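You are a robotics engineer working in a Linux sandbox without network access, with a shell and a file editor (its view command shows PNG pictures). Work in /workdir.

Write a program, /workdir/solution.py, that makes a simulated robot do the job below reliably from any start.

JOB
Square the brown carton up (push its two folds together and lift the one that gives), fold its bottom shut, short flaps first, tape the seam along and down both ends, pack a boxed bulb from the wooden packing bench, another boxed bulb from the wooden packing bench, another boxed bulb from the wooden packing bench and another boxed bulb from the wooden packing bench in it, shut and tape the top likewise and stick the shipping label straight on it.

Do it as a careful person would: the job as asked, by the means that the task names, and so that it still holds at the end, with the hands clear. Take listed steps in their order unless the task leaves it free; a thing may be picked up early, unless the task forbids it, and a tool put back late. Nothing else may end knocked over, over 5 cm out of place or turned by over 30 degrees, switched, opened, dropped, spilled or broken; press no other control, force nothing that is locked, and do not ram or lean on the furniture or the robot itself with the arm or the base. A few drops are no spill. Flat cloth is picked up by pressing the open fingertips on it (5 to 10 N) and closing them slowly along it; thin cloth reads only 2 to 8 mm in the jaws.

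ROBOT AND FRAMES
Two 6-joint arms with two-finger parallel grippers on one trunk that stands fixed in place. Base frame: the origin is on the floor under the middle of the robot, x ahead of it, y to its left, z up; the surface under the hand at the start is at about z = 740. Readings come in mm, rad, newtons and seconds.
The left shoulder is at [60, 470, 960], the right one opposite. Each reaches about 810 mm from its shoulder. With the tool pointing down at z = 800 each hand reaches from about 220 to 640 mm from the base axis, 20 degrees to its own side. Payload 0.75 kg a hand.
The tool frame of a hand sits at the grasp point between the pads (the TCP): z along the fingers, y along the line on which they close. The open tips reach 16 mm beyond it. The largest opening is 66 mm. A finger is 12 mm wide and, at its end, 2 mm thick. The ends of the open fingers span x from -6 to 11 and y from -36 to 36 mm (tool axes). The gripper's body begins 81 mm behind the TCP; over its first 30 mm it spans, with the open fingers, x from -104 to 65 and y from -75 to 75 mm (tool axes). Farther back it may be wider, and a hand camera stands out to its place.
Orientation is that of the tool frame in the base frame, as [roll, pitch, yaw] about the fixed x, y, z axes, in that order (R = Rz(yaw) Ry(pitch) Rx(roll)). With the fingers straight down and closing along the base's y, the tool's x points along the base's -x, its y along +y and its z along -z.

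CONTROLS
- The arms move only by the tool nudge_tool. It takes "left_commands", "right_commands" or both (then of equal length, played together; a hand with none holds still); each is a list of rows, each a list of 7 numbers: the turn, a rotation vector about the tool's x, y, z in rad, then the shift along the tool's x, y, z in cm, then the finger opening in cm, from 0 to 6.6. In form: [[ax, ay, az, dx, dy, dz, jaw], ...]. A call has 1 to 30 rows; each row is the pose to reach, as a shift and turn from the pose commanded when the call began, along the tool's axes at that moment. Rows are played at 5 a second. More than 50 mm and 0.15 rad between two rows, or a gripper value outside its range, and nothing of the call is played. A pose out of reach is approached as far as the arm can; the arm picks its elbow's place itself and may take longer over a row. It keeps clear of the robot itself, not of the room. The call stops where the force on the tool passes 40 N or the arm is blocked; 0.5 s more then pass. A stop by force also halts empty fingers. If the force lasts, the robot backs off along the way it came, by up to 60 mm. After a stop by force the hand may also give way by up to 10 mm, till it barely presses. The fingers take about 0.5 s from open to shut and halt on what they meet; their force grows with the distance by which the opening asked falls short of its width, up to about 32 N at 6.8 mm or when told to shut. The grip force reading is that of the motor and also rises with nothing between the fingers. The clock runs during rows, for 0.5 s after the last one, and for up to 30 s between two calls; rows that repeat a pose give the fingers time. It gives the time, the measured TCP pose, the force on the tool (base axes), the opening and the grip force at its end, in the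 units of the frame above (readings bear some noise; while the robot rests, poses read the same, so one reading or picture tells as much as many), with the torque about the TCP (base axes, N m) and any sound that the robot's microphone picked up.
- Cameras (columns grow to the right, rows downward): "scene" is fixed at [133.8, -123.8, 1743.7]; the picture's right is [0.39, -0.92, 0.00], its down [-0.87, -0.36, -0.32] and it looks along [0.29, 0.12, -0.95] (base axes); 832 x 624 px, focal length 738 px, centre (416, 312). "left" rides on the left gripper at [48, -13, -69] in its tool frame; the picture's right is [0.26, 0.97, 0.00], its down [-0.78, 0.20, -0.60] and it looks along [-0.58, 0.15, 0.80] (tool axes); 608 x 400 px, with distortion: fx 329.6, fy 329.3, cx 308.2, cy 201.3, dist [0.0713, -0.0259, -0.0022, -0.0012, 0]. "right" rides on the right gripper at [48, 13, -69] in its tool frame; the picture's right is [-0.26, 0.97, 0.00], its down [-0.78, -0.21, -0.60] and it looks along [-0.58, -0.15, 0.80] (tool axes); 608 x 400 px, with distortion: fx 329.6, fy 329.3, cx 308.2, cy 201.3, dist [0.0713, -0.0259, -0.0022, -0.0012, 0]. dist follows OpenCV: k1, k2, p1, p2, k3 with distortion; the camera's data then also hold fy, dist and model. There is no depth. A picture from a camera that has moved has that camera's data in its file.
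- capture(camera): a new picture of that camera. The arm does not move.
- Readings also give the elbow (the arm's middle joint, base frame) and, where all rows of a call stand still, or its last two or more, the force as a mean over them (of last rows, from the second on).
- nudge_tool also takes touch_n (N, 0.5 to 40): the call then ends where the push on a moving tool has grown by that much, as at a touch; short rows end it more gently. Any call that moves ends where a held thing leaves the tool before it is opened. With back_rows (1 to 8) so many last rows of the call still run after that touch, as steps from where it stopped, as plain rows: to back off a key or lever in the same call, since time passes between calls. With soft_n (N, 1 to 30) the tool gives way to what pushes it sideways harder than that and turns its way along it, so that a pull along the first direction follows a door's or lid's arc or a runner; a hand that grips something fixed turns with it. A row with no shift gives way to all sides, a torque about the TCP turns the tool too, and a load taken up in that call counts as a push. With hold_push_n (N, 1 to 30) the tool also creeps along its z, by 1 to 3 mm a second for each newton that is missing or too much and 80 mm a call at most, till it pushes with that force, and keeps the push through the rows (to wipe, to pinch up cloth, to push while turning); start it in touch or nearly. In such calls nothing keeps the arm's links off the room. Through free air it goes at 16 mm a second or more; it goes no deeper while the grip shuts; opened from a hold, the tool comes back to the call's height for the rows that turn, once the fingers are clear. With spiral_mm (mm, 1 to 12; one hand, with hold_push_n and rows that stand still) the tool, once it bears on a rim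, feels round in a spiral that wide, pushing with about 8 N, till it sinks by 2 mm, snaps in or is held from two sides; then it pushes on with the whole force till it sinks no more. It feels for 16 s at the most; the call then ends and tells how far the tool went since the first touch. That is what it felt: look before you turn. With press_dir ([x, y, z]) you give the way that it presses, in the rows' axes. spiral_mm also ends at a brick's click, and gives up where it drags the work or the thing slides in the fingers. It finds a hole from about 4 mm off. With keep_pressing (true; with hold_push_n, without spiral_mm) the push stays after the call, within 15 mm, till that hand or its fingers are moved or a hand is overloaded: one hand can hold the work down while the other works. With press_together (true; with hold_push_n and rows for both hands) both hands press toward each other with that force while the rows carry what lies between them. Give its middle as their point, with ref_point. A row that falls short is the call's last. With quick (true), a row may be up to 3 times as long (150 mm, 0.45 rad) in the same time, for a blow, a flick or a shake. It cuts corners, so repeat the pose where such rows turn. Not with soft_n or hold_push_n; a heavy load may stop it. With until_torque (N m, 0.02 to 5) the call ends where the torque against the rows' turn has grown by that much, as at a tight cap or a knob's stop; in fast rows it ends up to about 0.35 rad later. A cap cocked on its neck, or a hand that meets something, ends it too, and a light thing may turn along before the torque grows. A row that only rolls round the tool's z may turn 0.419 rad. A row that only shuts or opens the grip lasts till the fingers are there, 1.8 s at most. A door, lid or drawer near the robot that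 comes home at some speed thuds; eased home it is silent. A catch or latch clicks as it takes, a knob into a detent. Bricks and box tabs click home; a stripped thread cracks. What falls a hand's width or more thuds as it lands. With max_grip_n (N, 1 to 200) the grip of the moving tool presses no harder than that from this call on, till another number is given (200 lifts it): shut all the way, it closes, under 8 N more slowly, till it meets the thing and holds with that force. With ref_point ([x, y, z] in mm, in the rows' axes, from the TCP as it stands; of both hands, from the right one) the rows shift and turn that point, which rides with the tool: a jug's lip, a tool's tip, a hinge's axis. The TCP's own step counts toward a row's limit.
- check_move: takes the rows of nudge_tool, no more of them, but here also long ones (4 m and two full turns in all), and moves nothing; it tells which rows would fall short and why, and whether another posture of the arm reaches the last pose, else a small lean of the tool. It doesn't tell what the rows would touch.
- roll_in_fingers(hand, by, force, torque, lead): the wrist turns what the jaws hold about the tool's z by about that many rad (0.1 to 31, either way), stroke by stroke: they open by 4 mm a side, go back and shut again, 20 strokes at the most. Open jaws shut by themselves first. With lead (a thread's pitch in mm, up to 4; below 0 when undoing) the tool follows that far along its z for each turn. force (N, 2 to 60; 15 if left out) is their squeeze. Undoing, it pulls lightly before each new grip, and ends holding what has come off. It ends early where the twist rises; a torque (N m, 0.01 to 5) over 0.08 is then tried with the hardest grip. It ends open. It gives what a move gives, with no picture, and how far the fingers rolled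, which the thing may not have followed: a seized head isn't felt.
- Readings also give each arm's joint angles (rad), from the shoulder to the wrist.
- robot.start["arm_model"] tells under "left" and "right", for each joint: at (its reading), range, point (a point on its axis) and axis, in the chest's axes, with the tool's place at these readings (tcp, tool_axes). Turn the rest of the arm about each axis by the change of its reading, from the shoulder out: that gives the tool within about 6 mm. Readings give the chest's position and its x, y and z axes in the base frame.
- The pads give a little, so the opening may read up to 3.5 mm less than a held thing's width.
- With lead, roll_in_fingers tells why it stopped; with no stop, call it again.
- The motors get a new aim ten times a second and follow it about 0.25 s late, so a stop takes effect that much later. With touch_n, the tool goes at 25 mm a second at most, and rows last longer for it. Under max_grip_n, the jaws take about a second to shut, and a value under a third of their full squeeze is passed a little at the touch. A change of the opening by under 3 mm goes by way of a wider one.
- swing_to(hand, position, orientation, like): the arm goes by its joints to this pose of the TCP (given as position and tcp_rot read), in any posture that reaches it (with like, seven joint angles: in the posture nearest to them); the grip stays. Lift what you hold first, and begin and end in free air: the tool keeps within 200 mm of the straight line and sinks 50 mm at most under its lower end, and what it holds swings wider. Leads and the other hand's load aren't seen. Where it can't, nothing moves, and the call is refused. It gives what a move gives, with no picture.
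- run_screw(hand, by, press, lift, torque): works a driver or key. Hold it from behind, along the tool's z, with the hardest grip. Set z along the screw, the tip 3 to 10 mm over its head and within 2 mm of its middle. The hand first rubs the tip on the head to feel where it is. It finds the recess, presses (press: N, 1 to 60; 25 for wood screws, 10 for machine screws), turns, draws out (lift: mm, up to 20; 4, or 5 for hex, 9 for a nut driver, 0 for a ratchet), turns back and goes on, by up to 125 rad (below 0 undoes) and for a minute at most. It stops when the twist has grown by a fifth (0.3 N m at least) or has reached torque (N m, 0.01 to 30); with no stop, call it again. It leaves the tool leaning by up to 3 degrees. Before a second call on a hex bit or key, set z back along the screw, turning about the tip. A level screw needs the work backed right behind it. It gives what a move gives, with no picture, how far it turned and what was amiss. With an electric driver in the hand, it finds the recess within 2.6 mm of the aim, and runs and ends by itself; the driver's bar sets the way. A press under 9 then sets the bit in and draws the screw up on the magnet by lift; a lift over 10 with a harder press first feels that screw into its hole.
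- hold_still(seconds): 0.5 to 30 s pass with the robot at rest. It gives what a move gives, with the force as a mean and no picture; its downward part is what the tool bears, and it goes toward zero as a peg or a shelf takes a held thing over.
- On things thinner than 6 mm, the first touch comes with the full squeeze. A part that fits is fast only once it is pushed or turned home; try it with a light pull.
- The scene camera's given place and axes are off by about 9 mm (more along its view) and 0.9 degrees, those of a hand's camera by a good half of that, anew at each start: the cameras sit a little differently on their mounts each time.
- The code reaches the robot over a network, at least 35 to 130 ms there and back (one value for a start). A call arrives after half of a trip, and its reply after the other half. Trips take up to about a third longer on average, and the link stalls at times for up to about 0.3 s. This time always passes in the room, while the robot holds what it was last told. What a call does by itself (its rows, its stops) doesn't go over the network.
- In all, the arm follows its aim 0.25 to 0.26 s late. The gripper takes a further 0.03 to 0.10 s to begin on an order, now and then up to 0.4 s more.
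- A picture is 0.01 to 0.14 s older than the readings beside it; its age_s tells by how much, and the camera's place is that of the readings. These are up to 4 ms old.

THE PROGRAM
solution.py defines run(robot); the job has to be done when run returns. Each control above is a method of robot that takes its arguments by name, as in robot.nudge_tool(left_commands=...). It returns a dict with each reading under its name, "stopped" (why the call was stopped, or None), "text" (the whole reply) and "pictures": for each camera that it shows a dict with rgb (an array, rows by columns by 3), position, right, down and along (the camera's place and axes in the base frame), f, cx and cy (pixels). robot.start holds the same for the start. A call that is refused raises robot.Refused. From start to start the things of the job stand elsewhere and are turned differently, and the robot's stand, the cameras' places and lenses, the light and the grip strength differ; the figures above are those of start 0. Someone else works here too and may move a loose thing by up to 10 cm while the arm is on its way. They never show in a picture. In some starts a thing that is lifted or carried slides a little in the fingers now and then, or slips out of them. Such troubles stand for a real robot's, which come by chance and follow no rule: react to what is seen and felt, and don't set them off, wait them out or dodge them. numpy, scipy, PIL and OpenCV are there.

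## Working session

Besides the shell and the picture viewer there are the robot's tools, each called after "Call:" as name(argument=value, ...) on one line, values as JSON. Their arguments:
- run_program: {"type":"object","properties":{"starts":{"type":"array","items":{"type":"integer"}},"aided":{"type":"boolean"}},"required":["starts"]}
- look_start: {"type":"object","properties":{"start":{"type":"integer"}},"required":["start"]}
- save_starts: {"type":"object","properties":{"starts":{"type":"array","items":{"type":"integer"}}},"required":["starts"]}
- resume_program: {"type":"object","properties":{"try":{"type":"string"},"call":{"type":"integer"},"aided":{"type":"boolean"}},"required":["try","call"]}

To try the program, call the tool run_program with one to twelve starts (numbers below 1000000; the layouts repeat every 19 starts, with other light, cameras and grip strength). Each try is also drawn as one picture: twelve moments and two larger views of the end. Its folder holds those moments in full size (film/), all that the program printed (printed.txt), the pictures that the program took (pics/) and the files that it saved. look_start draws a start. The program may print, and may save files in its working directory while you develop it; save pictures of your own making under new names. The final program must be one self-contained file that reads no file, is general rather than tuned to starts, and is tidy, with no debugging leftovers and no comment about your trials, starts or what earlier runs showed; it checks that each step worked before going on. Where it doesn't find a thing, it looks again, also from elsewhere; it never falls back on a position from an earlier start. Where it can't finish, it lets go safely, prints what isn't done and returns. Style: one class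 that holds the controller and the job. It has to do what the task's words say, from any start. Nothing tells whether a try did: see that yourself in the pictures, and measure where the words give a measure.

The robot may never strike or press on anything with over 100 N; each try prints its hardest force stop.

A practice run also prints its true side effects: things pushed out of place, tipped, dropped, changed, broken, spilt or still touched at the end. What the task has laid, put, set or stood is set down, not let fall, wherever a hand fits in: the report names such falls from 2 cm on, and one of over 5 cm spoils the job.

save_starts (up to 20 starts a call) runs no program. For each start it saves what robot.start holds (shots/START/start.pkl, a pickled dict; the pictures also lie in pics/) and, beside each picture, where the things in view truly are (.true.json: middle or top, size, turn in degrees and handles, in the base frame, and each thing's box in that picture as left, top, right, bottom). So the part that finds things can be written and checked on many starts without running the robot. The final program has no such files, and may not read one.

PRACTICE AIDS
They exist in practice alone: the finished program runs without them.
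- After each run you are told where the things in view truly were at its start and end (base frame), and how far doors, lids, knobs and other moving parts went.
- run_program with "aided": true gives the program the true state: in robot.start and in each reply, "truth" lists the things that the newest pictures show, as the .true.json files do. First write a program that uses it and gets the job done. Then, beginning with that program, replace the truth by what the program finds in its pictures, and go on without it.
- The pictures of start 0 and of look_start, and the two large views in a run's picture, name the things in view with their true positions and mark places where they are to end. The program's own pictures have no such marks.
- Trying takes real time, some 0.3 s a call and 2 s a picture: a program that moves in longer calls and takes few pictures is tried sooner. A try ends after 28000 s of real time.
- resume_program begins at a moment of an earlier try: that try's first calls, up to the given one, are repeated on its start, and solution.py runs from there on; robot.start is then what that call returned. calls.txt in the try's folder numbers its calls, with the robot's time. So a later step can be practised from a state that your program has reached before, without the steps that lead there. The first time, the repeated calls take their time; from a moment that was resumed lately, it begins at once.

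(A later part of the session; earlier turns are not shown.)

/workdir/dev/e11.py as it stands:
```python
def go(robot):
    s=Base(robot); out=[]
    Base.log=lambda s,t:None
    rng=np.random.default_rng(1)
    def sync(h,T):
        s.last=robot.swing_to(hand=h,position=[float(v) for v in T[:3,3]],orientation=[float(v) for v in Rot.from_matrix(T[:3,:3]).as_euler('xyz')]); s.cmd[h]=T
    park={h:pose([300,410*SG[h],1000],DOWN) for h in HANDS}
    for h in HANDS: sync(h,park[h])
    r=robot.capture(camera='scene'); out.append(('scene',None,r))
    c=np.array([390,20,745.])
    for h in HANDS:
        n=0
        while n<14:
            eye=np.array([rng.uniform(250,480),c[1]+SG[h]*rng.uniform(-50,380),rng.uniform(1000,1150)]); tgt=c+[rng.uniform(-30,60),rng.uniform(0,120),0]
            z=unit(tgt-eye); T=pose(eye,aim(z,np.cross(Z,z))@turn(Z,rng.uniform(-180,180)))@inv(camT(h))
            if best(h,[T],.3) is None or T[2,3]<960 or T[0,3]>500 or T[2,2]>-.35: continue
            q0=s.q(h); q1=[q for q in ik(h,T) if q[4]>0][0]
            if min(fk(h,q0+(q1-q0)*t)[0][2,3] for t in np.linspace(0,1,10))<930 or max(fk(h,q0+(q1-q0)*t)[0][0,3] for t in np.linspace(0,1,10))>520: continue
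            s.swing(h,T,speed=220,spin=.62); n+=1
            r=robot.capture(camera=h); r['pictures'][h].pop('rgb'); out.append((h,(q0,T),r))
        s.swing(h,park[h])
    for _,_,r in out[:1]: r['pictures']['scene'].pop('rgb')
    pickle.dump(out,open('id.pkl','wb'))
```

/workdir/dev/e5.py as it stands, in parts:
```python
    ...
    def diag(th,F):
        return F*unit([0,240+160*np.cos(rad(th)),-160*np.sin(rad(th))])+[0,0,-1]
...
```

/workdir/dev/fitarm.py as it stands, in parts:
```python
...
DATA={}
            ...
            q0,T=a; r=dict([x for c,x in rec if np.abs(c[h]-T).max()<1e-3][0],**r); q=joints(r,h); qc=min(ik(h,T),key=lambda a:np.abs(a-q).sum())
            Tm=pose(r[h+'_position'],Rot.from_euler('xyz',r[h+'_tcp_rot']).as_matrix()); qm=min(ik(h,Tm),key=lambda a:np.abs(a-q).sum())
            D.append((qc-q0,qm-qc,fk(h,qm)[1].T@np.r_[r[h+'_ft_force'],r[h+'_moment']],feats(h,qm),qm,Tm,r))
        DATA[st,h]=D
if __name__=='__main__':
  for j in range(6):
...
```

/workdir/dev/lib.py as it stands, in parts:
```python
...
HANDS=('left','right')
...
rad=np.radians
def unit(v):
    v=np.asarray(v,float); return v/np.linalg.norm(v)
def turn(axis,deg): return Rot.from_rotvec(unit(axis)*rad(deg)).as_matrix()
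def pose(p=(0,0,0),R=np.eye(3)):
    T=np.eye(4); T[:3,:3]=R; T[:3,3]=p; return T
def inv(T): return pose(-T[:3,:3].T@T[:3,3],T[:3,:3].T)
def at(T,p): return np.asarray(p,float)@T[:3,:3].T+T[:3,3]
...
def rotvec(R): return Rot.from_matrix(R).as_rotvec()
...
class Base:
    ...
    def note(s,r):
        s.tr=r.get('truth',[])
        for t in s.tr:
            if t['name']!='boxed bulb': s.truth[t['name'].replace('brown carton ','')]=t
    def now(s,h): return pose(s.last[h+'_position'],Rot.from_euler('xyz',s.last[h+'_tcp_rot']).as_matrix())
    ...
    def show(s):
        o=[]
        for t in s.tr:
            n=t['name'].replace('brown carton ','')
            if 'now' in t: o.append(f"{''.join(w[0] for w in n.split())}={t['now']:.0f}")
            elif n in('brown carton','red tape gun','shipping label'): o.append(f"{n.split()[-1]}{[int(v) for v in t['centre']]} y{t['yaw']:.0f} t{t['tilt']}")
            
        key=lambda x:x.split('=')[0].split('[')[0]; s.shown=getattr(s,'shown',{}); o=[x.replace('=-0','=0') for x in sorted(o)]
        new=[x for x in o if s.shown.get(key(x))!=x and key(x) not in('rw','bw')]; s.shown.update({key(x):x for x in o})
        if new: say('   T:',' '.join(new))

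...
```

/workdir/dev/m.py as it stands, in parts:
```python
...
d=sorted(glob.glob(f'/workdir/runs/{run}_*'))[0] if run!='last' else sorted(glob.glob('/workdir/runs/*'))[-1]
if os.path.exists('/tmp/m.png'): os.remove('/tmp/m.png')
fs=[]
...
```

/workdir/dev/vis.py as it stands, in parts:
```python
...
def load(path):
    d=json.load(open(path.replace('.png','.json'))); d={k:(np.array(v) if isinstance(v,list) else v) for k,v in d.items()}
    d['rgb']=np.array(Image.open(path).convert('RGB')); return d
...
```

```bash
cd /workdir/dev; cat > fitcam.py <<'E'
exec(open('/workdir/dev/fitarm.py').read().replace("__name__=='__main__'","0"))
from scipy.ndimage import map_coordinates
def rect(c,yaw,x0,x1,y0,y1,z,step=6):
    C=np.array([[x0,y0,0],[x1,y0,0],[x1,y1,0],[x0,y1,0]])@turn(Z,yaw).T+[c[0],c[1],z]; P=[];Tn=[]
    for a,b in zip(C,np.roll(C,-1,0)):
        n=int(np.linalg.norm(b-a)/step); P+=[a+(b-a)*(k+.5)/n for k in range(n)]; Tn+=[unit(b-a)]*n
    return np.array(P),np.array(Tn)
def model(things):
    M=[]
    for t in things:
        if t['name']=='boxed bulb': M.append(rect(t['centre'],t['yaw'],-44,44,-24,24,788))
        if t['name']=='shipping label': M.append(rect(t['centre'],t['yaw'],-38,38,-57,57,815))
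        if t['name']=='brown carton left wall': pass
        if t['name']=='brown carton back wall':
            yaw=[x for x in things if x['name']=='brown carton inside'][0]['yaw']+90
            M.append(rect(t['centre'],yaw,-136,136,-121,281,749,10))
    return np.vstack([m[0] for m in M]),np.vstack([m[1] for m in M])
def proj(C,K,P):
    p=at(inv(C),P); return p[:,:2]/np.maximum(p[:,2:],1)*[K[0,0],K[1,1]]+K[:2,2]
def fit(img,pic,P,Tn):
    K=np.array([[pic['f'],0,pic['cx']],[0,pic.get('fy',pic['f']),pic['cy']],[0,0,1]])
    if 'dist' in pic: img=cv2.undistort(img,K,np.array(pic['dist']))
    R=np.column_stack([pic['right'],pic['down'],pic['along']]); U,_,V=np.linalg.svd(R); C=pose(pic['position'],U@V)
    g=cv2.GaussianBlur(img.astype(np.float32),(0,0),1.0); dark=cv2.dilate((g.max(2)<55).astype(np.uint8),np.ones((7,7)))>0
    gx=cv2.Sobel(g,cv2.CV_32F,1,0)/8; gy=cv2.Sobel(g,cv2.CV_32F,0,1)/8; gx[dark]=0; gy[dark]=0
    H,W=dark.shape
    def strength(u,n):
        i=np.clip(np.round(u[...,1]).astype(int),0,H-1); j=np.clip(np.round(u[...,0]).astype(int),0,W-1)
        ok=(u[...,0]>2)&(u[...,0]<W-3)&(u[...,1]>2)&(u[...,1]<H-3)
        return np.linalg.norm(gx[i,j]*n[...,:1]+gy[i,j]*n[...,1:],axis=-1)*ok
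    def normals(C):
        u=proj(C,K,P); d=proj(C,K,P+Tn)-u; d/=np.linalg.norm(d,axis=1)[:,None]+1e-9; return u,d[:,::-1]*[1,-1]
    bestv=(-1,)
    for rz in np.arange(-7,7.1,1):
        u,n=normals(C@pose(R=turn(Z,rz))); m=(u[:,0]>-40)&(u[:,0]<W+40)&(u[:,1]>-40)&(u[:,1]<H+40); u,n=u[m][::2],n[m][::2]
        S=np.stack(np.meshgrid(np.arange(-40,41,2),np.arange(-40,41,2)),-1).reshape(-1,1,2)
        sc=np.minimum(strength(u+S,n[None]),12).sum(1); k=sc.argmax()
        if sc[k]>bestv[0]: bestv=(sc[k],rz,S[k,0])
    x=np.r_[bestv[2][1]/K[0,0],-bestv[2][0]/K[0,0],rad(bestv[1]),0,0,0]
    mk=lambda x:C@pose(x[3:],Rot.from_rotvec(x[:3]).as_matrix())
    for w in (8,6,4,3,2):
        u,n=normals(mk(x)); o=np.arange(-w,w+.1,.5)
        s=strength(u[:,None]+o[None,:,None]*n[:,None],np.repeat(n[:,None],len(o),1)); m=s.max(1)>4
        wgt=np.maximum(s-s.max(1,keepdims=True)*.75,0); tg=u+((wgt*o).sum(1)/(wgt.sum(1)+1e-9))[:,None]*n
        f=lambda x:np.r_[((proj(mk(x),K,P[m])-tg[m])*n[m]).sum(1),x[3:]/15]
        r=least_squares(f,x,loss='cauchy',f_scale=max(w/4,.7),x_scale=[.01]*3+[3]*3); x=r.x
    cov=np.linalg.inv(r.jac.T@r.jac)
    for p in proj(C,K,P): cv2.circle(img,tuple(int(v) for v in np.clip(p,-9,999)),1,(255,0,0),-1)
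    for p in proj(mk(x),K,P): cv2.circle(img,tuple(int(v) for v in np.clip(p,-9,999)),1,(0,255,0),-1)
    return C,mk(x),(np.abs(r.fun)<1).sum(),np.sqrt(np.diag(cov)),img
if __name__=='__main__':
  RES={}; ims=[]
  for st in (0,10,3):
    P,Tn=model(json.load(open(f'/workdir/shots/{st}/pics/000_scene.true.json'))['things'])
    for h in HANDS:
        fs=sorted(glob.glob(f'/workdir/runs/050_start{st}/pics/*_{h}.png'))[1:]; RES[st,h]=[]
        for f,D in zip(fs,DATA[st,h]):
            img=cv2.imread(f); C,C2,n,sd,img=fit(img,D[6]['pictures'][h],P,Tn); Tm=D[5]
            T2=C2@inv(C)@Tm; RES[st,h].append((D[4],Tm,T2,n,sd,D[0]))
            if st==0: print(st,h,n,'dp',(T2[:3,3]-Tm[:3,3]).round(0),'rot tool',np.degrees(rotvec(Tm[:3,:3].T@T2[:3,:3])).round(1),'sd',sd[3:].round(1)); ims.append(cv2.resize(img,None,fx=.5,fy=.5,interpolation=cv2.INTER_AREA))
  pickle.dump(RES,open('/tmp/res.pkl','wb'))
  cv2.imwrite('/tmp/m.png',np.vstack([np.hstack(ims[i:i+4]) for i in (0,4,14,18)]))
E
time python3 fitcam.py
```

```text
0 left 198 dp [ 7.  3. -2.] rot tool [0.5 3.6 3.6] sd [0.7 0.7 0.9]
0 left 190 dp [4. 1. 2.] rot tool [1.2 1.8 3.1] sd [1.5 1.4 0.3]
0 left 194 dp [ 7.  3. -2.] rot tool [-0.4  3.5  3.4] sd [0.7 0.8 0.7]
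0 left 225 dp [ 5. -6.  6.] rot tool [0.2 1.9 3.4] sd [1.4 1.7 0.4]
0 left 191 dp [ 6. -6.  7.] rot tool [-1.2  1.   3.8] sd [1.  1.3 0.5]
0 left 257 dp [ 5. -5.  6.] rot tool [-0.7  0.2  4.5] sd [0.9 1.  0.6]
0 left 234 dp [ 3. -4. -3.] rot tool [-1.  -2.6  2. ] sd [1.2 1.3 0.4]
0 left 187 dp [15.  2.  1.] rot tool [-0.3  2.6  3.4] sd [1.2 1.1 0.7]
0 left 172 dp [-3. -4. -6.] rot tool [-2.  -2.7  1.6] sd [1.4 1.6 0.3]
0 left 176 dp [4. 1. 4.] rot tool [0.5 2.3 1.9] sd [1.5 1.2 0.4]
0 left 238 dp [ 1.  2. -2.] rot tool [-2.8  1.   2.8] sd [0.8 0.8 0.4]
0 left 192 dp [ 2. -4. -2.] rot tool [ 1.3 -1.7  3.8] sd [0.8 0.7 0.3]
0 left 256 dp [ 1.  2. -1.] rot tool [-1.7  2.4  1.3] sd [0.7 0.7 0.5]
0 left 213 dp [-3. -8. -5.] rot tool [-1.6 -3.   2.6] sd [1.  1.7 0.6]
0 right 245 dp [ 5. -7.  7.] rot tool [-0.5  0.4 -0.3] sd [1.7 1.3 1.3]
0 right 206 dp [-3. -4.  8.] rot tool [0.7 0.1 0.7] sd [1.4 1.5 0.5]
0 right 237 dp [ 9. -3.  9.] rot tool [-0.4 -1.6 -0.3] sd [1.  1.2 0.7]
0 right 240 dp [-11.  -2.   4.] rot tool [1.1 0.5 1.1] sd [1.8 1.3 1.4]
0 right 203 dp [ 0.  1. 12.] rot tool [0.3 0.4 0.3] sd [1.3 1.4 0.7]
0 right 200 dp [ 2. -0. 13.] rot tool [0.2 0.2 0.2] sd [1.6 1.2 0.4]
0 right 210 dp [-3. -6.  5.] rot tool [0.7 0.3 0.7] sd [1.4 1.3 1.2]
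0 right 189 dp [-5. -2. 10.] rot tool [ 1.3 -0.4  0.5] sd [2.1 1.8 1.2]
0 right 233 dp [ 2. -6.  9.] rot tool [ 0.1 -0.1 -0.3] sd [1.1 1.4 0.9]
0 right 232 dp [-5. -4.  6.] rot tool [0.9 0.2 0.3] sd [1.1 1.  0.7]
0 right 221 dp [ 4. -6.  9.] rot tool [-0.  -0.2 -0.4] sd [1.1 1.1 0.7]
0 right 230 dp [ 2.  1. 10.] rot tool [ 0.5 -0.7 -0. ] sd [1.5 2.1 0.9]
0 right 226 dp [ 1. -2. 11.] rot tool [0.4 0.4 0.5] sd [1.9 1.7 0.7]
0 right 202 dp [ 0. -5. 12.] rot tool [0.3 0.8 0.3] sd [1.5 1.3 0.8]
real	0m30.774s
user	0m27.013s
sys	0m4.035s
```

View /tmp/m.png

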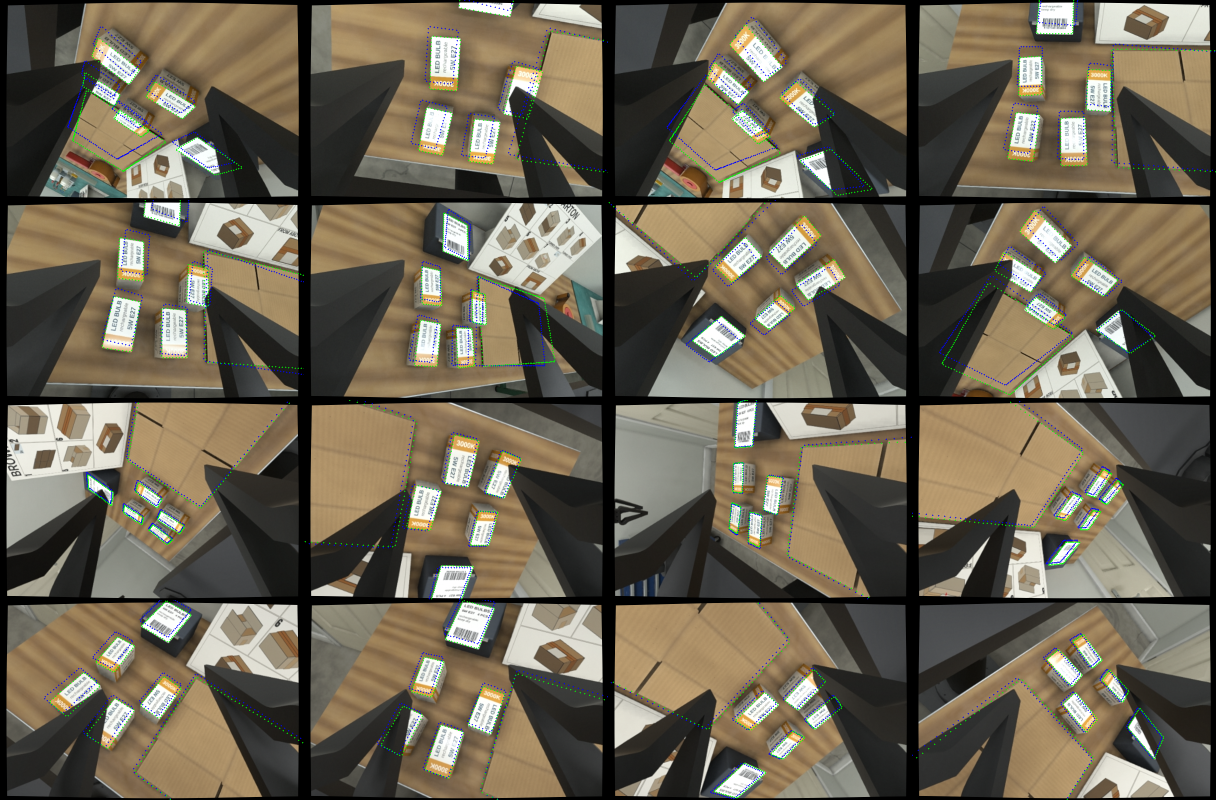

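```bash
cd /workdir; ls; ls dev; wc -l dev/*.py; cat dev/lib.py
```

```text
__pycache__
dev
pics
runs
shots
solution.py
start0
b.sh
e1.py
e10.py
e11.py
e2.py
e3.py
e4.py
e5.py
e6.py
e7.py
e8.py
e9.py
fitarm.py
fitcam.py
fitkp.py
kin.py
layouts.py
lib.py
m.py
mock.py
mont.py
vis.py
   20 dev/e1.py
   13 dev/e10.py
   23 dev/e11.py
   17 dev/e2.py
   23 dev/e3.py
   23 dev/e4.py
   26 dev/e5.py
   42 dev/e6.py
   45 dev/e7.py
    3 dev/e8.py
    5 dev/e9.py
   31 dev/fitarm.py
   62 dev/fitcam.py
   11 dev/fitkp.py
   18 dev/kin.py
   29 dev/layouts.py
  232 dev/lib.py
   24 dev/m.py
   45 dev/mock.py
   21 dev/mont.py
   27 dev/vis.py
  740 total
import numpy as np, cv2, time, pickle, os
from scipy.spatial.transform import Rotation as Rot
np.set_printoptions(precision=2,suppress=True,linewidth=200)
HANDS=('left','right')
X,Y,Z=np.eye(3)
rad=np.radians
def unit(v):
    v=np.asarray(v,float); return v/np.linalg.norm(v)
def turn(axis,deg): return Rot.from_rotvec(unit(axis)*rad(deg)).as_matrix()
def pose(p=(0,0,0),R=np.eye(3)):
    T=np.eye(4); T[:3,:3]=R; T[:3,3]=p; return T
def inv(T): return pose(-T[:3,:3].T@T[:3,3],T[:3,:3].T)
def at(T,p): return np.asarray(p,float)@T[:3,:3].T+T[:3,3]
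def aim(z,x):
    z=unit(z); x=np.asarray(x,float); x=unit(x-z*(x@z))
    return np.column_stack([x,np.cross(z,x),z])
def rotvec(R): return Rot.from_matrix(R).as_rotvec()
def blend(A,B,t):
    return pose(A[:3,3]+(B[:3,3]-A[:3,3])*t, A[:3,:3]@Rot.from_rotvec(rotvec(A[:3,:3].T@B[:3,:3])*t).as_matrix())
DOWN=aim(-Z,-X)
LO=np.array([-3.054,-1.815,.035,-3.054,-1.832,-3.054]); HI=np.array([3.054,1.221,3.106,3.054,2.199,3.054])
def ik(h,T):
    s=-1 if h=='left' else 1
    w=T[:3,3]-199.7*T[:3,2]-np.array([60,-470*s,960.])
    a=np.arctan2(w[1],w[0]); r=np.hypot(w[0],w[1]); d=np.linalg.norm(w)
    L1=np.hypot(59.55,300); b=np.arctan2(59.55,300)
    c=(d*d-L1*L1-300**2)/(2*L1*300)
    if abs(c)>1: return []
    e=np.arccos(c)
    q1=np.arctan2(r,w[2])-np.arctan2(300*np.sin(e),L1+300*np.cos(e))-b; q2=e+b
    M=(turn(Z,np.degrees(a))@turn(Y,np.degrees(q1+q2))).T@T[:3,:3]
    out=[]
    for f in (1,-1):
        q4=f*np.arccos(np.clip(M[2,2],-1,1)); q3=np.arctan2(f*M[1,2],f*M[0,2]); q5=np.arctan2(f*M[2,1],-f*M[2,0])
        q=np.array([s*a,q1,q2,s*q3,q4,s*q5])
        if (q>LO).all() and (q<HI).all(): out.append(q)
    return out
_log=open('log.txt','w') if os.getcwd().find('/dev')<0 and os.getcwd()!='/workdir' else None
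def say(*a):
    if _log: print(*a,file=_log,flush=True)
    else: print(*a)
class Abort(Exception): pass
def run(robot):
    try: go(robot)
    except Abort: print('ABORT')
class Base:
    def __init__(s,robot):
        s.r=robot; s.last=robot.start; s.truth={}; s.rec=[]
        s.cmd={h:s.now(h) for h in HANDS}
        s.jaw={h:(66. if s.last[h+'_opening']>63 else 0.) for h in HANDS}
        s.note(s.last)
    def keep(s):
        s.states=getattr(s,'states',{})
        s.states[round(s.last['time'],1)]=pickle.dumps({k:v for k,v in s.__dict__.items() if k not in('r','last','rec','states','shown','tr')})
        pickle.dump(s.rec,open('rec.pkl','wb')); pickle.dump(s.states,open('states.pkl','wb'))
    def resume(s,name):
        s.states=pickle.load(open(f'/workdir/runs/{name}/states.pkl','rb'))
        s.states={k:v for k,v in s.states.items() if k<=s.last['time']+.05}
        s.__dict__.update(pickle.loads(s.states[max(s.states)])); s.note(s.last)
    def note(s,r):
        s.tr=r.get('truth',[])
        for t in s.tr:
            if t['name']!='boxed bulb': s.truth[t['name'].replace('brown carton ','')]=t
    def now(s,h): return pose(s.last[h+'_position'],Rot.from_euler('xyz',s.last[h+'_tcp_rot']).as_matrix())
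    def dense(s,h,way,speed,spin):
        out=[]; A=s.cmd[h]
        for B in way:
            n=int(np.ceil(max(np.linalg.norm(B[:3,3]-A[:3,3])/(speed*.2),np.linalg.norm(rotvec(A[:3,:3].T@B[:3,:3]))/(spin*.2),1e-6)))
            out+=[blend(A,B,k/n) for k in range(1,n+1)]; A=B
        return out
    def play(s,tracks,jaw=None,**kw):
        s.jaw.update(jaw or {})
        n=max(len(t) for t in tracks.values())
        tracks={h:list(t)+[t[-1]]*(n-len(t)) for h,t in tracks.items()}
        for i in range(0,n,30):
            args={}
            for h,t in tracks.items():
                I=inv(s.cmd[h]); rows=[]
                for T in t[i:i+30]:
                    D=I@T; rows.append([float(v) for v in (*rotvec(D[:3,:3]),*(D[:3,3]/10),s.jaw[h]/10)])
                args[h+'_commands']=rows
            s.last=s.r.nudge_tool(**args,**kw); s.note(s.last)
            for h,t in tracks.items(): s.cmd[h]=s.now(h) if s.last['stopped'] or h+' hand out of reach' in s.last['text'] else t[min(i+29,n-1)]
            far='hand out of reach' in s.last['text']
            s.log(tracks); s.rec.append(({h:s.cmd[h].copy() for h in HANDS},{k:v for k,v in s.last.items() if k!='pictures'})); s.keep()
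            if far or (s.last['stopped'] and 'touch_n' not in kw and not getattr(s,'lax',0)): raise Abort
            if s.last['stopped']: return False
        return True
    def log(s,tracks):
        L=s.last
        for h in tracks:
            N=s.now(h); C=s.cmd[h]
            say(f"t{L['time']:.1f} {h[0]} p{N[:3,3].round(0)} e{(N[:3,3]-C[:3,3]).round(0)} F{np.array(L[h+'_ft_force']).round(0)} j{L[h+'_opening']}".replace('. ',' ').replace('.]',']').replace('  ',' ').replace('  ',' ').replace('[ ','['))
        s.show()
        if L['stopped']: say('   STOP',L['stopped'][:80])
        for l in L['text'].split('\n'):
            if l!=L["stopped"] and not l.startswith(('left_','right_','time','chest','left joints allow','right joints allow','stops so far')): say('   >>',l[:200])
    def move(s,h,*way,jaw=None,speed=180,spin=.7,**kw):
        return s.play({h:s.dense(h,way,speed,spin)},None if jaw is None else {h:jaw},**kw)
    def both(s,l,r,jaw=None,speed=180,spin=.7,**kw):
        return s.play({'left':s.dense('left',l,speed,spin),'right':s.dense('right',r,speed,spin)},jaw,**kw)
    def q(s,h): return joints(s.last,h)
    def swing(s,h,T,jaw=None,sign=1,speed=250,spin=.7):
        qs=[q for q in ik(h,T) if q[4]*sign>0]; q1=qs[0]
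        q0=min(ik(h,s.cmd[h]),key=lambda q:np.abs(q-s.q(h)).sum())
        way=[fk(h,q0+(q1-q0)*t)[0] for t in np.linspace(0,1,200)[1:]]
        cost=np.cumsum([max(np.linalg.norm(A[:3,3]-B[:3,3])/speed,np.linalg.norm(rotvec(A[:3,:3].T@B[:3,:3]))/spin,np.abs(q1-q0).max()/200/1.0)/.19 for A,B in zip([s.cmd[h]]+way,way)])
        n=int(np.ceil(cost[-1])); idx=np.minimum(np.searchsorted(cost,np.arange(1,n+1)*cost[-1]/n),len(way)-1)
        return s.play({h:[way[i] for i in idx]},None if jaw is None else {h:jaw})
    def grip(s,h,jaw,**kw): return s.play({h:[s.cmd[h]]*3},{h:jaw},**kw)
    def cap(s,c='scene',show=True):
        r=s.r.capture(camera=c); s.note(r)
        if show: s.show()
        s.pics=getattr(s,'pics',0)+1
        return r['pictures'][c]
    def show(s):
        o=[]
        for t in s.tr:
            n=t['name'].replace('brown carton ','')
            if 'now' in t: o.append(f"{''.join(w[0] for w in n.split())}={t['now']:.0f}")
            elif n in('brown carton','red tape gun','shipping label'): o.append(f"{n.split()[-1]}{[int(v) for v in t['centre']]} y{t['yaw']:.0f} t{t['tilt']}")
            
        key=lambda x:x.split('=')[0].split('[')[0]; s.shown=getattr(s,'shown',{}); o=[x.replace('=-0','=0') for x in sorted(o)]
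        new=[x for x in o if s.shown.get(key(x))!=x and key(x) not in('rw','bw')]; s.shown.update({key(x):x for x in o})
        if new: say('   T:',' '.join(new))

def tip(p,R): return pose(np.array(p,float)-16*R[:,2],R)
def sh(T,d): 
    T=T.copy(); T[:3,3]+=d; return T
def fk(h,q):
    s=-1 if h=='left' else 1
    T=pose([60,-470*s,960.]); P=[]; A=[]
    for qi,ax,off in zip(q,(s*Z,Y,Y,s*Z,Y,s*Z),([0,0,0],[59.55,0,300],[0,0,200],[0,0,100],[0,0,104.7],[0,0,95])):
        P.append(T[:3,3]); A.append(T[:3,:3]@ax)
        T=T@pose(R=Rot.from_rotvec(ax*qi).as_matrix())@pose(off)
    J=np.array([np.r_[np.cross(a,T[:3,3]-p)/1000,a] for p,a in zip(P,A)]).T
    return T,J
KP=np.array([68.,265,200,36,65,12])
def joints(r,h): return np.delete(np.array(r[h+'_joint angles']),2)
def deflect(h,q,F,M=(0,0,0)):
    T,J=fk(h,q); d=J@(J.T@np.r_[F,M]/KP)
    return d[:3]*1000,d[3:]
def lean(T,d):
    return pose(T[:3,3]+d[0],Rot.from_rotvec(d[1]).as_matrix()@T[:3,:3])

def qof(s,h,T):
    qs=ik(h,T)
    return min(qs,key=lambda q:np.abs(q-s.q(h)).sum()) if qs else s.q(h)
def push(s,h,T,F): return lean(T,deflect(h,qof(s,h,T),np.array(F,float)))
def tipof(T): return T[:3,3]+16*T[:3,2]
def best(h,Ts,margin=.15):
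    for T in Ts:
        if any(q[4]>.25 and (q>LO+margin).all() and (q<HI-margin).all() and q[2]>.5 for q in ik(h,T)): return T
SG={'left':1,'right':-1}
def side(sg,psi,roll):
    z=np.array([0,-sg*np.sin(rad(psi)),-np.cos(rad(psi))]); return turn(Y,roll)@aim(z,np.array([0,-sg,1.]))
def two(s,frames,speed=120,spin=.5,jaw=None,**kw):
    rows={h:[] for h in HANDS}; prev=s.cmd
    for f in frames:
        n=int(np.ceil(max(max(np.linalg.norm(f[h][:3,3]-prev[h][:3,3])/(speed*.2),np.linalg.norm(rotvec(f[h][:3,:3].T@prev[h][:3,:3]))/(spin*.2),1e-6) for h in HANDS)))
        for h in HANDS: rows[h]+=[blend(prev[h],f[h],k/n) for k in range(1,n+1)]
        prev=f
    return s.play(rows,None if jaw is None else dict.fromkeys(HANDS,jaw),**kw)
def hold2(s,jaw,n=3,**kw): return s.play({h:[s.cmd[h]]*n for h in HANDS},dict.fromkeys(HANDS,jaw),**kw)
def box(s):
    l,r=(np.array(s.truth[n+' wall']['centre']) for n in HANDS); d=l-r
    return (l+r)/2,np.degrees(np.arctan2(d[1],d[0]))-90
def boxT(s):
    t=s.truth; l,r=(np.array(t[n+' wall']['centre']) for n in HANDS)
    a=np.array(t['left wall']['axis']); y=unit(l-r); x=-unit(a); y=unit(y-x*(x@y))
    return pose((l+r)/2,np.column_stack([x,y,np.cross(x,y)]))
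BIAS={'left':np.array([0,7,7.]),'right':np.array([0,0,-1.])}
def rows(s,frames,**kw):
    # frames: list of ({hand:T},jaw); one row each
    args={}
    for h in frames[0][0]:
        I=inv(s.cmd[h]); args[h+'_commands']=[[float(v) for v in (*rotvec((I@f[h])[:3,:3]),*((I@f[h])[:3,3]/10),j/10)] for f,j in frames]
        s.cmd[h]=frames[-1][0][h]; s.jaw[h]=frames[-1][1]
    s.last=s.r.nudge_tool(**args,**kw); s.note(s.last); s.log(frames[0][0]); s.keep()
    if s.last['stopped']: raise Abort
def shut(s):
    def look():
        s.cap(); c,yaw=box(s); say('==',c,yaw); return pose(c+[4,0,52],turn(Z,yaw))
    def f(h,x,y,z,rho=0,psi=25,F=0,e=-1,j=66,Fx=0):
        sg=SG[h]; zt=np.array([0,-sg*np.cos(rad(psi)),-np.sin(rad(psi))]); Q=turn(zt,e*sg*rho)
        return push(s,h,sh(B@tip(np.array([x,sg*y,z])+j/2*Q@(e*X),Q@aim(zt,Z)),BIAS[h]),[Fx,0,-F])
    both=lambda *a,**k:{h:f(h,*a,**k) for h in HANDS}
    for e in (-1,1):
        B=look()
        if e<0:
            arc=lambda a,r:both(-42,120-r*np.sin(rad(a))+4*np.cos(rad(a)),r*np.cos(rad(a))+3*np.sin(rad(a)),F=np.interp(a,[60,110],[0,4]))
            two(s,[both(-42,175,80),both(-42,145,55)],jaw=66)
            two(s,[arc(a,np.interp(a,[30,110],[62,38])) for a in range(0,111,10)],speed=60)
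        else:
            two(s,[both(42,170,60,e=e),both(42,82,30,e=e),both(42,82,-8,e=e,F=4)],jaw=66,speed=80)
        tw=lambda r,j=66,F=4:both((42-r/5)*e,82,-2-8*(1-np.sin(rad(r))),r,F=F,j=j,e=e)
        two(s,[tw(r) for r in (25,50)])
        rows(s,[(tw(r,j),j) for r,j in zip(np.linspace(54,92,10),np.repeat((61,56,51,46,41),2))],max_grip_n=12)
        rows(s,[(tw(92,j),j) for j in np.repeat((36,31,26,21),2)])
        s.r.hold_still(seconds=5)
        rows(s,[(tw(92,j),j) for j in np.repeat((30,42,54,66),2)],max_grip_n=200)
        two(s,[both(22*e,86,24,92,e=e),both(22*e,175,36,92,e=e),both(22*e,180,60,0,e=e)],speed=100)
    B=look()
    def arc(h,a):
        e=-SG[h]; r=np.interp(a,[30,90],[62,50]); F=np.interp(a,[30,60,80,90],[0,5,6,10])
        return f(h,e*(82-r*np.sin(rad(a))+3*np.cos(rad(a))),4,4+r*np.cos(rad(a))+2*np.sin(rad(a)),psi=45,e=e,F=F*np.sin(rad(a)),Fx=-e*F*np.cos(rad(a)))
    two(s,[{h:f(h,-SG[h]*75,y,110,psi=45,e=-SG[h]) for h in HANDS} for y in (150,4)]+[{h:arc(h,10) for h in HANDS}])
    two(s,[{h:arc(h,a) for h in HANDS} for a in range(20,91,10)],speed=50); s.r.hold_still(seconds=5)
    s.move('left',arc('left',60),f('left',-50,10,85,psi=45),f('left',-50,70,90,psi=45),speed=100)
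    B=look()
    s.move('left',f('left',-38,70,80,psi=45,e=1),speed=100)
    s.move('left',f('left',-38,70,40,psi=45,e=1),f('left',-33,70,6,psi=45,F=12,e=1),speed=40)
    s.move('right',f('right',40,10,50,psi=45,e=1),f('right',0,200,80,psi=45)); look()
def gunR(d,phi):
    d=unit(d); u=-(d*np.cos(rad(phi))+Z*np.sin(rad(phi))); w=np.cross(Z,d)
    return np.column_stack([u,np.cross(w,u),w])
def held(beta): return pose([-200,34,0],turn(Y,-beta)@DOWN)
def gun_frame(t):
    R=turn(Z,t['yaw']); return pose(np.array(t['centre'])+R@[142,-51,0],R)
def gunT(s,p,phi,F=(0,0,0),beta=63,h='right',d=Y):
    G=pose(p,gunR(d,phi)); T=G@held(beta); F=np.array(F,float); g=np.array([0,0,3.7])
    M=(np.cross(G[:3,3]-T[:3,3],F)+np.cross(at(G,[-105,50,0])-T[:3,3],g))/1000
    return lean(T,deflect(h,qof(s,h,T),F+g,M))
def roller(s,beta=63): return (s.now('right')@inv(held(beta)))[:3,3].round(0)
def camT(h):
    g=SG[h]; R=np.column_stack([[.26*g,.97,0],[-.78,.2*g,-.6],[-.58,.15*g,.8]]); U,_,V=np.linalg.svd(R)
    return pose([48,-13*g,-69],U@V)
def viewT(h,eye,target):
    z=unit(np.array(target,float)-eye); R=aim(z,np.cross(Z,z))
    return best(h,[pose(eye,R@turn(Z,a))@inv(camT(h)) for a in sorted(range(-180,180,15),key=abs)])
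def view(s,h,eye,target):
    s.swing(h,viewT(h,eye,target),jaw=66); return s.cap(h)
```

```bash
cd /workdir; cat dev/fitcam.py; cat dev/fitarm.py
```

```text
exec(open('/workdir/dev/fitarm.py').read().replace("__name__=='__main__'","0"))
from scipy.ndimage import map_coordinates
def rect(c,yaw,x0,x1,y0,y1,z,step=6):
    C=np.array([[x0,y0,0],[x1,y0,0],[x1,y1,0],[x0,y1,0]])@turn(Z,yaw).T+[c[0],c[1],z]; P=[];Tn=[]
    for a,b in zip(C,np.roll(C,-1,0)):
        n=int(np.linalg.norm(b-a)/step); P+=[a+(b-a)*(k+.5)/n for k in range(n)]; Tn+=[unit(b-a)]*n
    return np.array(P),np.array(Tn)
def model(things):
    M=[]
    for t in things:
        if t['name']=='boxed bulb': M.append(rect(t['centre'],t['yaw'],-44,44,-24,24,788))
        if t['name']=='shipping label': M.append(rect(t['centre'],t['yaw'],-38,38,-57,57,815))
        if t['name']=='brown carton left wall': pass
        if t['name']=='brown carton back wall':
            yaw=[x for x in things if x['name']=='brown carton inside'][0]['yaw']+90
            M.append(rect(t['centre'],yaw,-136,136,-121,281,749,10))
    return np.vstack([m[0] for m in M]),np.vstack([m[1] for m in M])
def proj(C,K,P):
    p=at(inv(C),P); return p[:,:2]/np.maximum(p[:,2:],1)*[K[0,0],K[1,1]]+K[:2,2]
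def fit(img,pic,P,Tn):
    K=np.array([[pic['f'],0,pic['cx']],[0,pic.get('fy',pic['f']),pic['cy']],[0,0,1]])
    if 'dist' in pic: img=cv2.undistort(img,K,np.array(pic['dist']))
    R=np.column_stack([pic['right'],pic['down'],pic['along']]); U,_,V=np.linalg.svd(R); C=pose(pic['position'],U@V)
    g=cv2.GaussianBlur(img.astype(np.float32),(0,0),1.0); dark=cv2.dilate((g.max(2)<55).astype(np.uint8),np.ones((7,7)))>0
    gx=cv2.Sobel(g,cv2.CV_32F,1,0)/8; gy=cv2.Sobel(g,cv2.CV_32F,0,1)/8; gx[dark]=0; gy[dark]=0
    H,W=dark.shape
    def strength(u,n):
        i=np.clip(np.round(u[...,1]).astype(int),0,H-1); j=np.clip(np.round(u[...,0]).astype(int),0,W-1)
        ok=(u[...,0]>2)&(u[...,0]<W-3)&(u[...,1]>2)&(u[...,1]<H-3)
        return np.linalg.norm(gx[i,j]*n[...,:1]+gy[i,j]*n[...,1:],axis=-1)*ok
    def normals(C):
        u=proj(C,K,P); d=proj(C,K,P+Tn)-u; d/=np.linalg.norm(d,axis=1)[:,None]+1e-9; return u,d[:,::-1]*[1,-1]
    bestv=(-1,)
    for rz in np.arange(-7,7.1,1):
        u,n=normals(C@pose(R=turn(Z,rz))); m=(u[:,0]>-40)&(u[:,0]<W+40)&(u[:,1]>-40)&(u[:,1]<H+40); u,n=u[m][::2],n[m][::2]
        S=np.stack(np.meshgrid(np.arange(-40,41,2),np.arange(-40,41,2)),-1).reshape(-1,1,2)
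        sc=np.minimum(strength(u+S,n[None]),12).sum(1); k=sc.argmax()
        if sc[k]>bestv[0]: bestv=(sc[k],rz,S[k,0])
    x=np.r_[bestv[2][1]/K[0,0],-bestv[2][0]/K[0,0],rad(bestv[1]),0,0,0]
    mk=lambda x:C@pose(x[3:],Rot.from_rotvec(x[:3]).as_matrix())
    for w in (8,6,4,3,2):
        u,n=normals(mk(x)); o=np.arange(-w,w+.1,.5)
        s=strength(u[:,None]+o[None,:,None]*n[:,None],np.repeat(n[:,None],len(o),1)); m=s.max(1)>4
        wgt=np.maximum(s-s.max(1,keepdims=True)*.75,0); tg=u+((wgt*o).sum(1)/(wgt.sum(1)+1e-9))[:,None]*n
        f=lambda x:np.r_[((proj(mk(x),K,P[m])-tg[m])*n[m]).sum(1),x[3:]/15]
        r=least_squares(f,x,loss='cauchy',f_scale=max(w/4,.7),x_scale=[.01]*3+[3]*3); x=r.x
    cov=np.linalg.inv(r.jac.T@r.jac)
    for p in proj(C,K,P): cv2.circle(img,tuple(int(v) for v in np.clip(p,-9,999)),1,(255,0,0),-1)
    for p in proj(mk(x),K,P): cv2.circle(img,tuple(int(v) for v in np.clip(p,-9,999)),1,(0,255,0),-1)
    return C,mk(x),(np.abs(r.fun)<1).sum(),np.sqrt(np.diag(cov)),img
if __name__=='__main__':
  RES={}; ims=[]
  for st in (0,10,3):
    P,Tn=model(json.load(open(f'/workdir/shots/{st}/pics/000_scene.true.json'))['things'])
    for h in HANDS:
        fs=sorted(glob.glob(f'/workdir/runs/050_start{st}/pics/*_{h}.png'))[1:]; RES[st,h]=[]
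        for f,D in zip(fs,DATA[st,h]):
            img=cv2.imread(f); C,C2,n,sd,img=fit(img,D[6]['pictures'][h],P,Tn); Tm=D[5]
            T2=C2@inv(C)@Tm; RES[st,h].append((D[4],Tm,T2,n,sd,D[0]))
            if st==0: print(st,h,n,'dp',(T2[:3,3]-Tm[:3,3]).round(0),'rot tool',np.degrees(rotvec(Tm[:3,:3].T@T2[:3,:3])).round(1),'sd',sd[3:].round(1)); ims.append(cv2.resize(img,None,fx=.5,fy=.5,interpolation=cv2.INTER_AREA))
  pickle.dump(RES,open('/tmp/res.pkl','wb'))
  cv2.imwrite('/tmp/m.png',np.vstack([np.hstack(ims[i:i+4]) for i in (0,4,14,18)]))
exec(open('/workdir/dev/lib.py').read())
import pickle,glob,json
from scipy.optimize import least_squares
def feats(h,q):
    s=-1 if h=='left' else 1
    T=pose([60,-470*s,960.]); P=[]; A=[]
    for qi,ax,off in zip(q,(s*Z,Y,Y,s*Z,Y,s*Z),([0,0,0],[59.55,0,300],[0,0,200],[0,0,100],[0,0,104.7],[0,0,95])):
        P.append(T[:3,3]); A.append(T[:3,:3]@ax); T=T@pose(R=Rot.from_rotvec(ax*qi).as_matrix())@pose(off)
    pts=[(P[2],2),(P[4],4),(T[:3,3]-100*T[:3,2],6)]
    return np.array([[ (np.cross(p-P[j],-Z)@A[j]/1000 if j<n else 0) for p,n in pts] for j in range(6)])
DATA={}
for st in (0,10,3):
    out=pickle.load(open(f'/workdir/runs/050_start{st}/id.pkl','rb'))
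    rec=pickle.load(open(f'/workdir/runs/050_start{st}/rec.pkl','rb'))
    for h in HANDS:
        D=[]
        for hh,a,r in out:
            if hh!=h: continue
            q0,T=a; r=dict([x for c,x in rec if np.abs(c[h]-T).max()<1e-3][0],**r); q=joints(r,h); qc=min(ik(h,T),key=lambda a:np.abs(a-q).sum())
            Tm=pose(r[h+'_position'],Rot.from_euler('xyz',r[h+'_tcp_rot']).as_matrix()); qm=min(ik(h,Tm),key=lambda a:np.abs(a-q).sum())
            D.append((qc-q0,qm-qc,fk(h,qm)[1].T@np.r_[r[h+'_ft_force'],r[h+'_moment']],feats(h,qm),qm,Tm,r))
        DATA[st,h]=D
if __name__=='__main__':
  for j in range(6):
    print('joint',j)
    for (st,h),D in DATA.items():
        d,e,tau,G=(np.array(x) for x in list(zip(*D))[:4]); g=G[:,j]@[1,1,1.]
        A=np.c_[-np.tanh(d[:,j]/.01),g] if j else -np.tanh(d[:,j:j+1]/.01)
        c=np.linalg.lstsq(A,e[:,j],rcond=None)[0]
        A2=np.c_[tau[:,j],g]; c2=np.linalg.lstsq(A2,e[:,j],rcond=None)[0]
        print('  ',st,h,'fric,sag',c*1000,'res',((e[:,j]-A@c).std()*1000).round(1),'mean',(e[:,j].mean()*1000).round(1),'| kp',round(1/c2[0]),'sag',(c2[1]*1000).round(1),'res',((e[:,j]-A2@c2).std()*1000).round(1))
```

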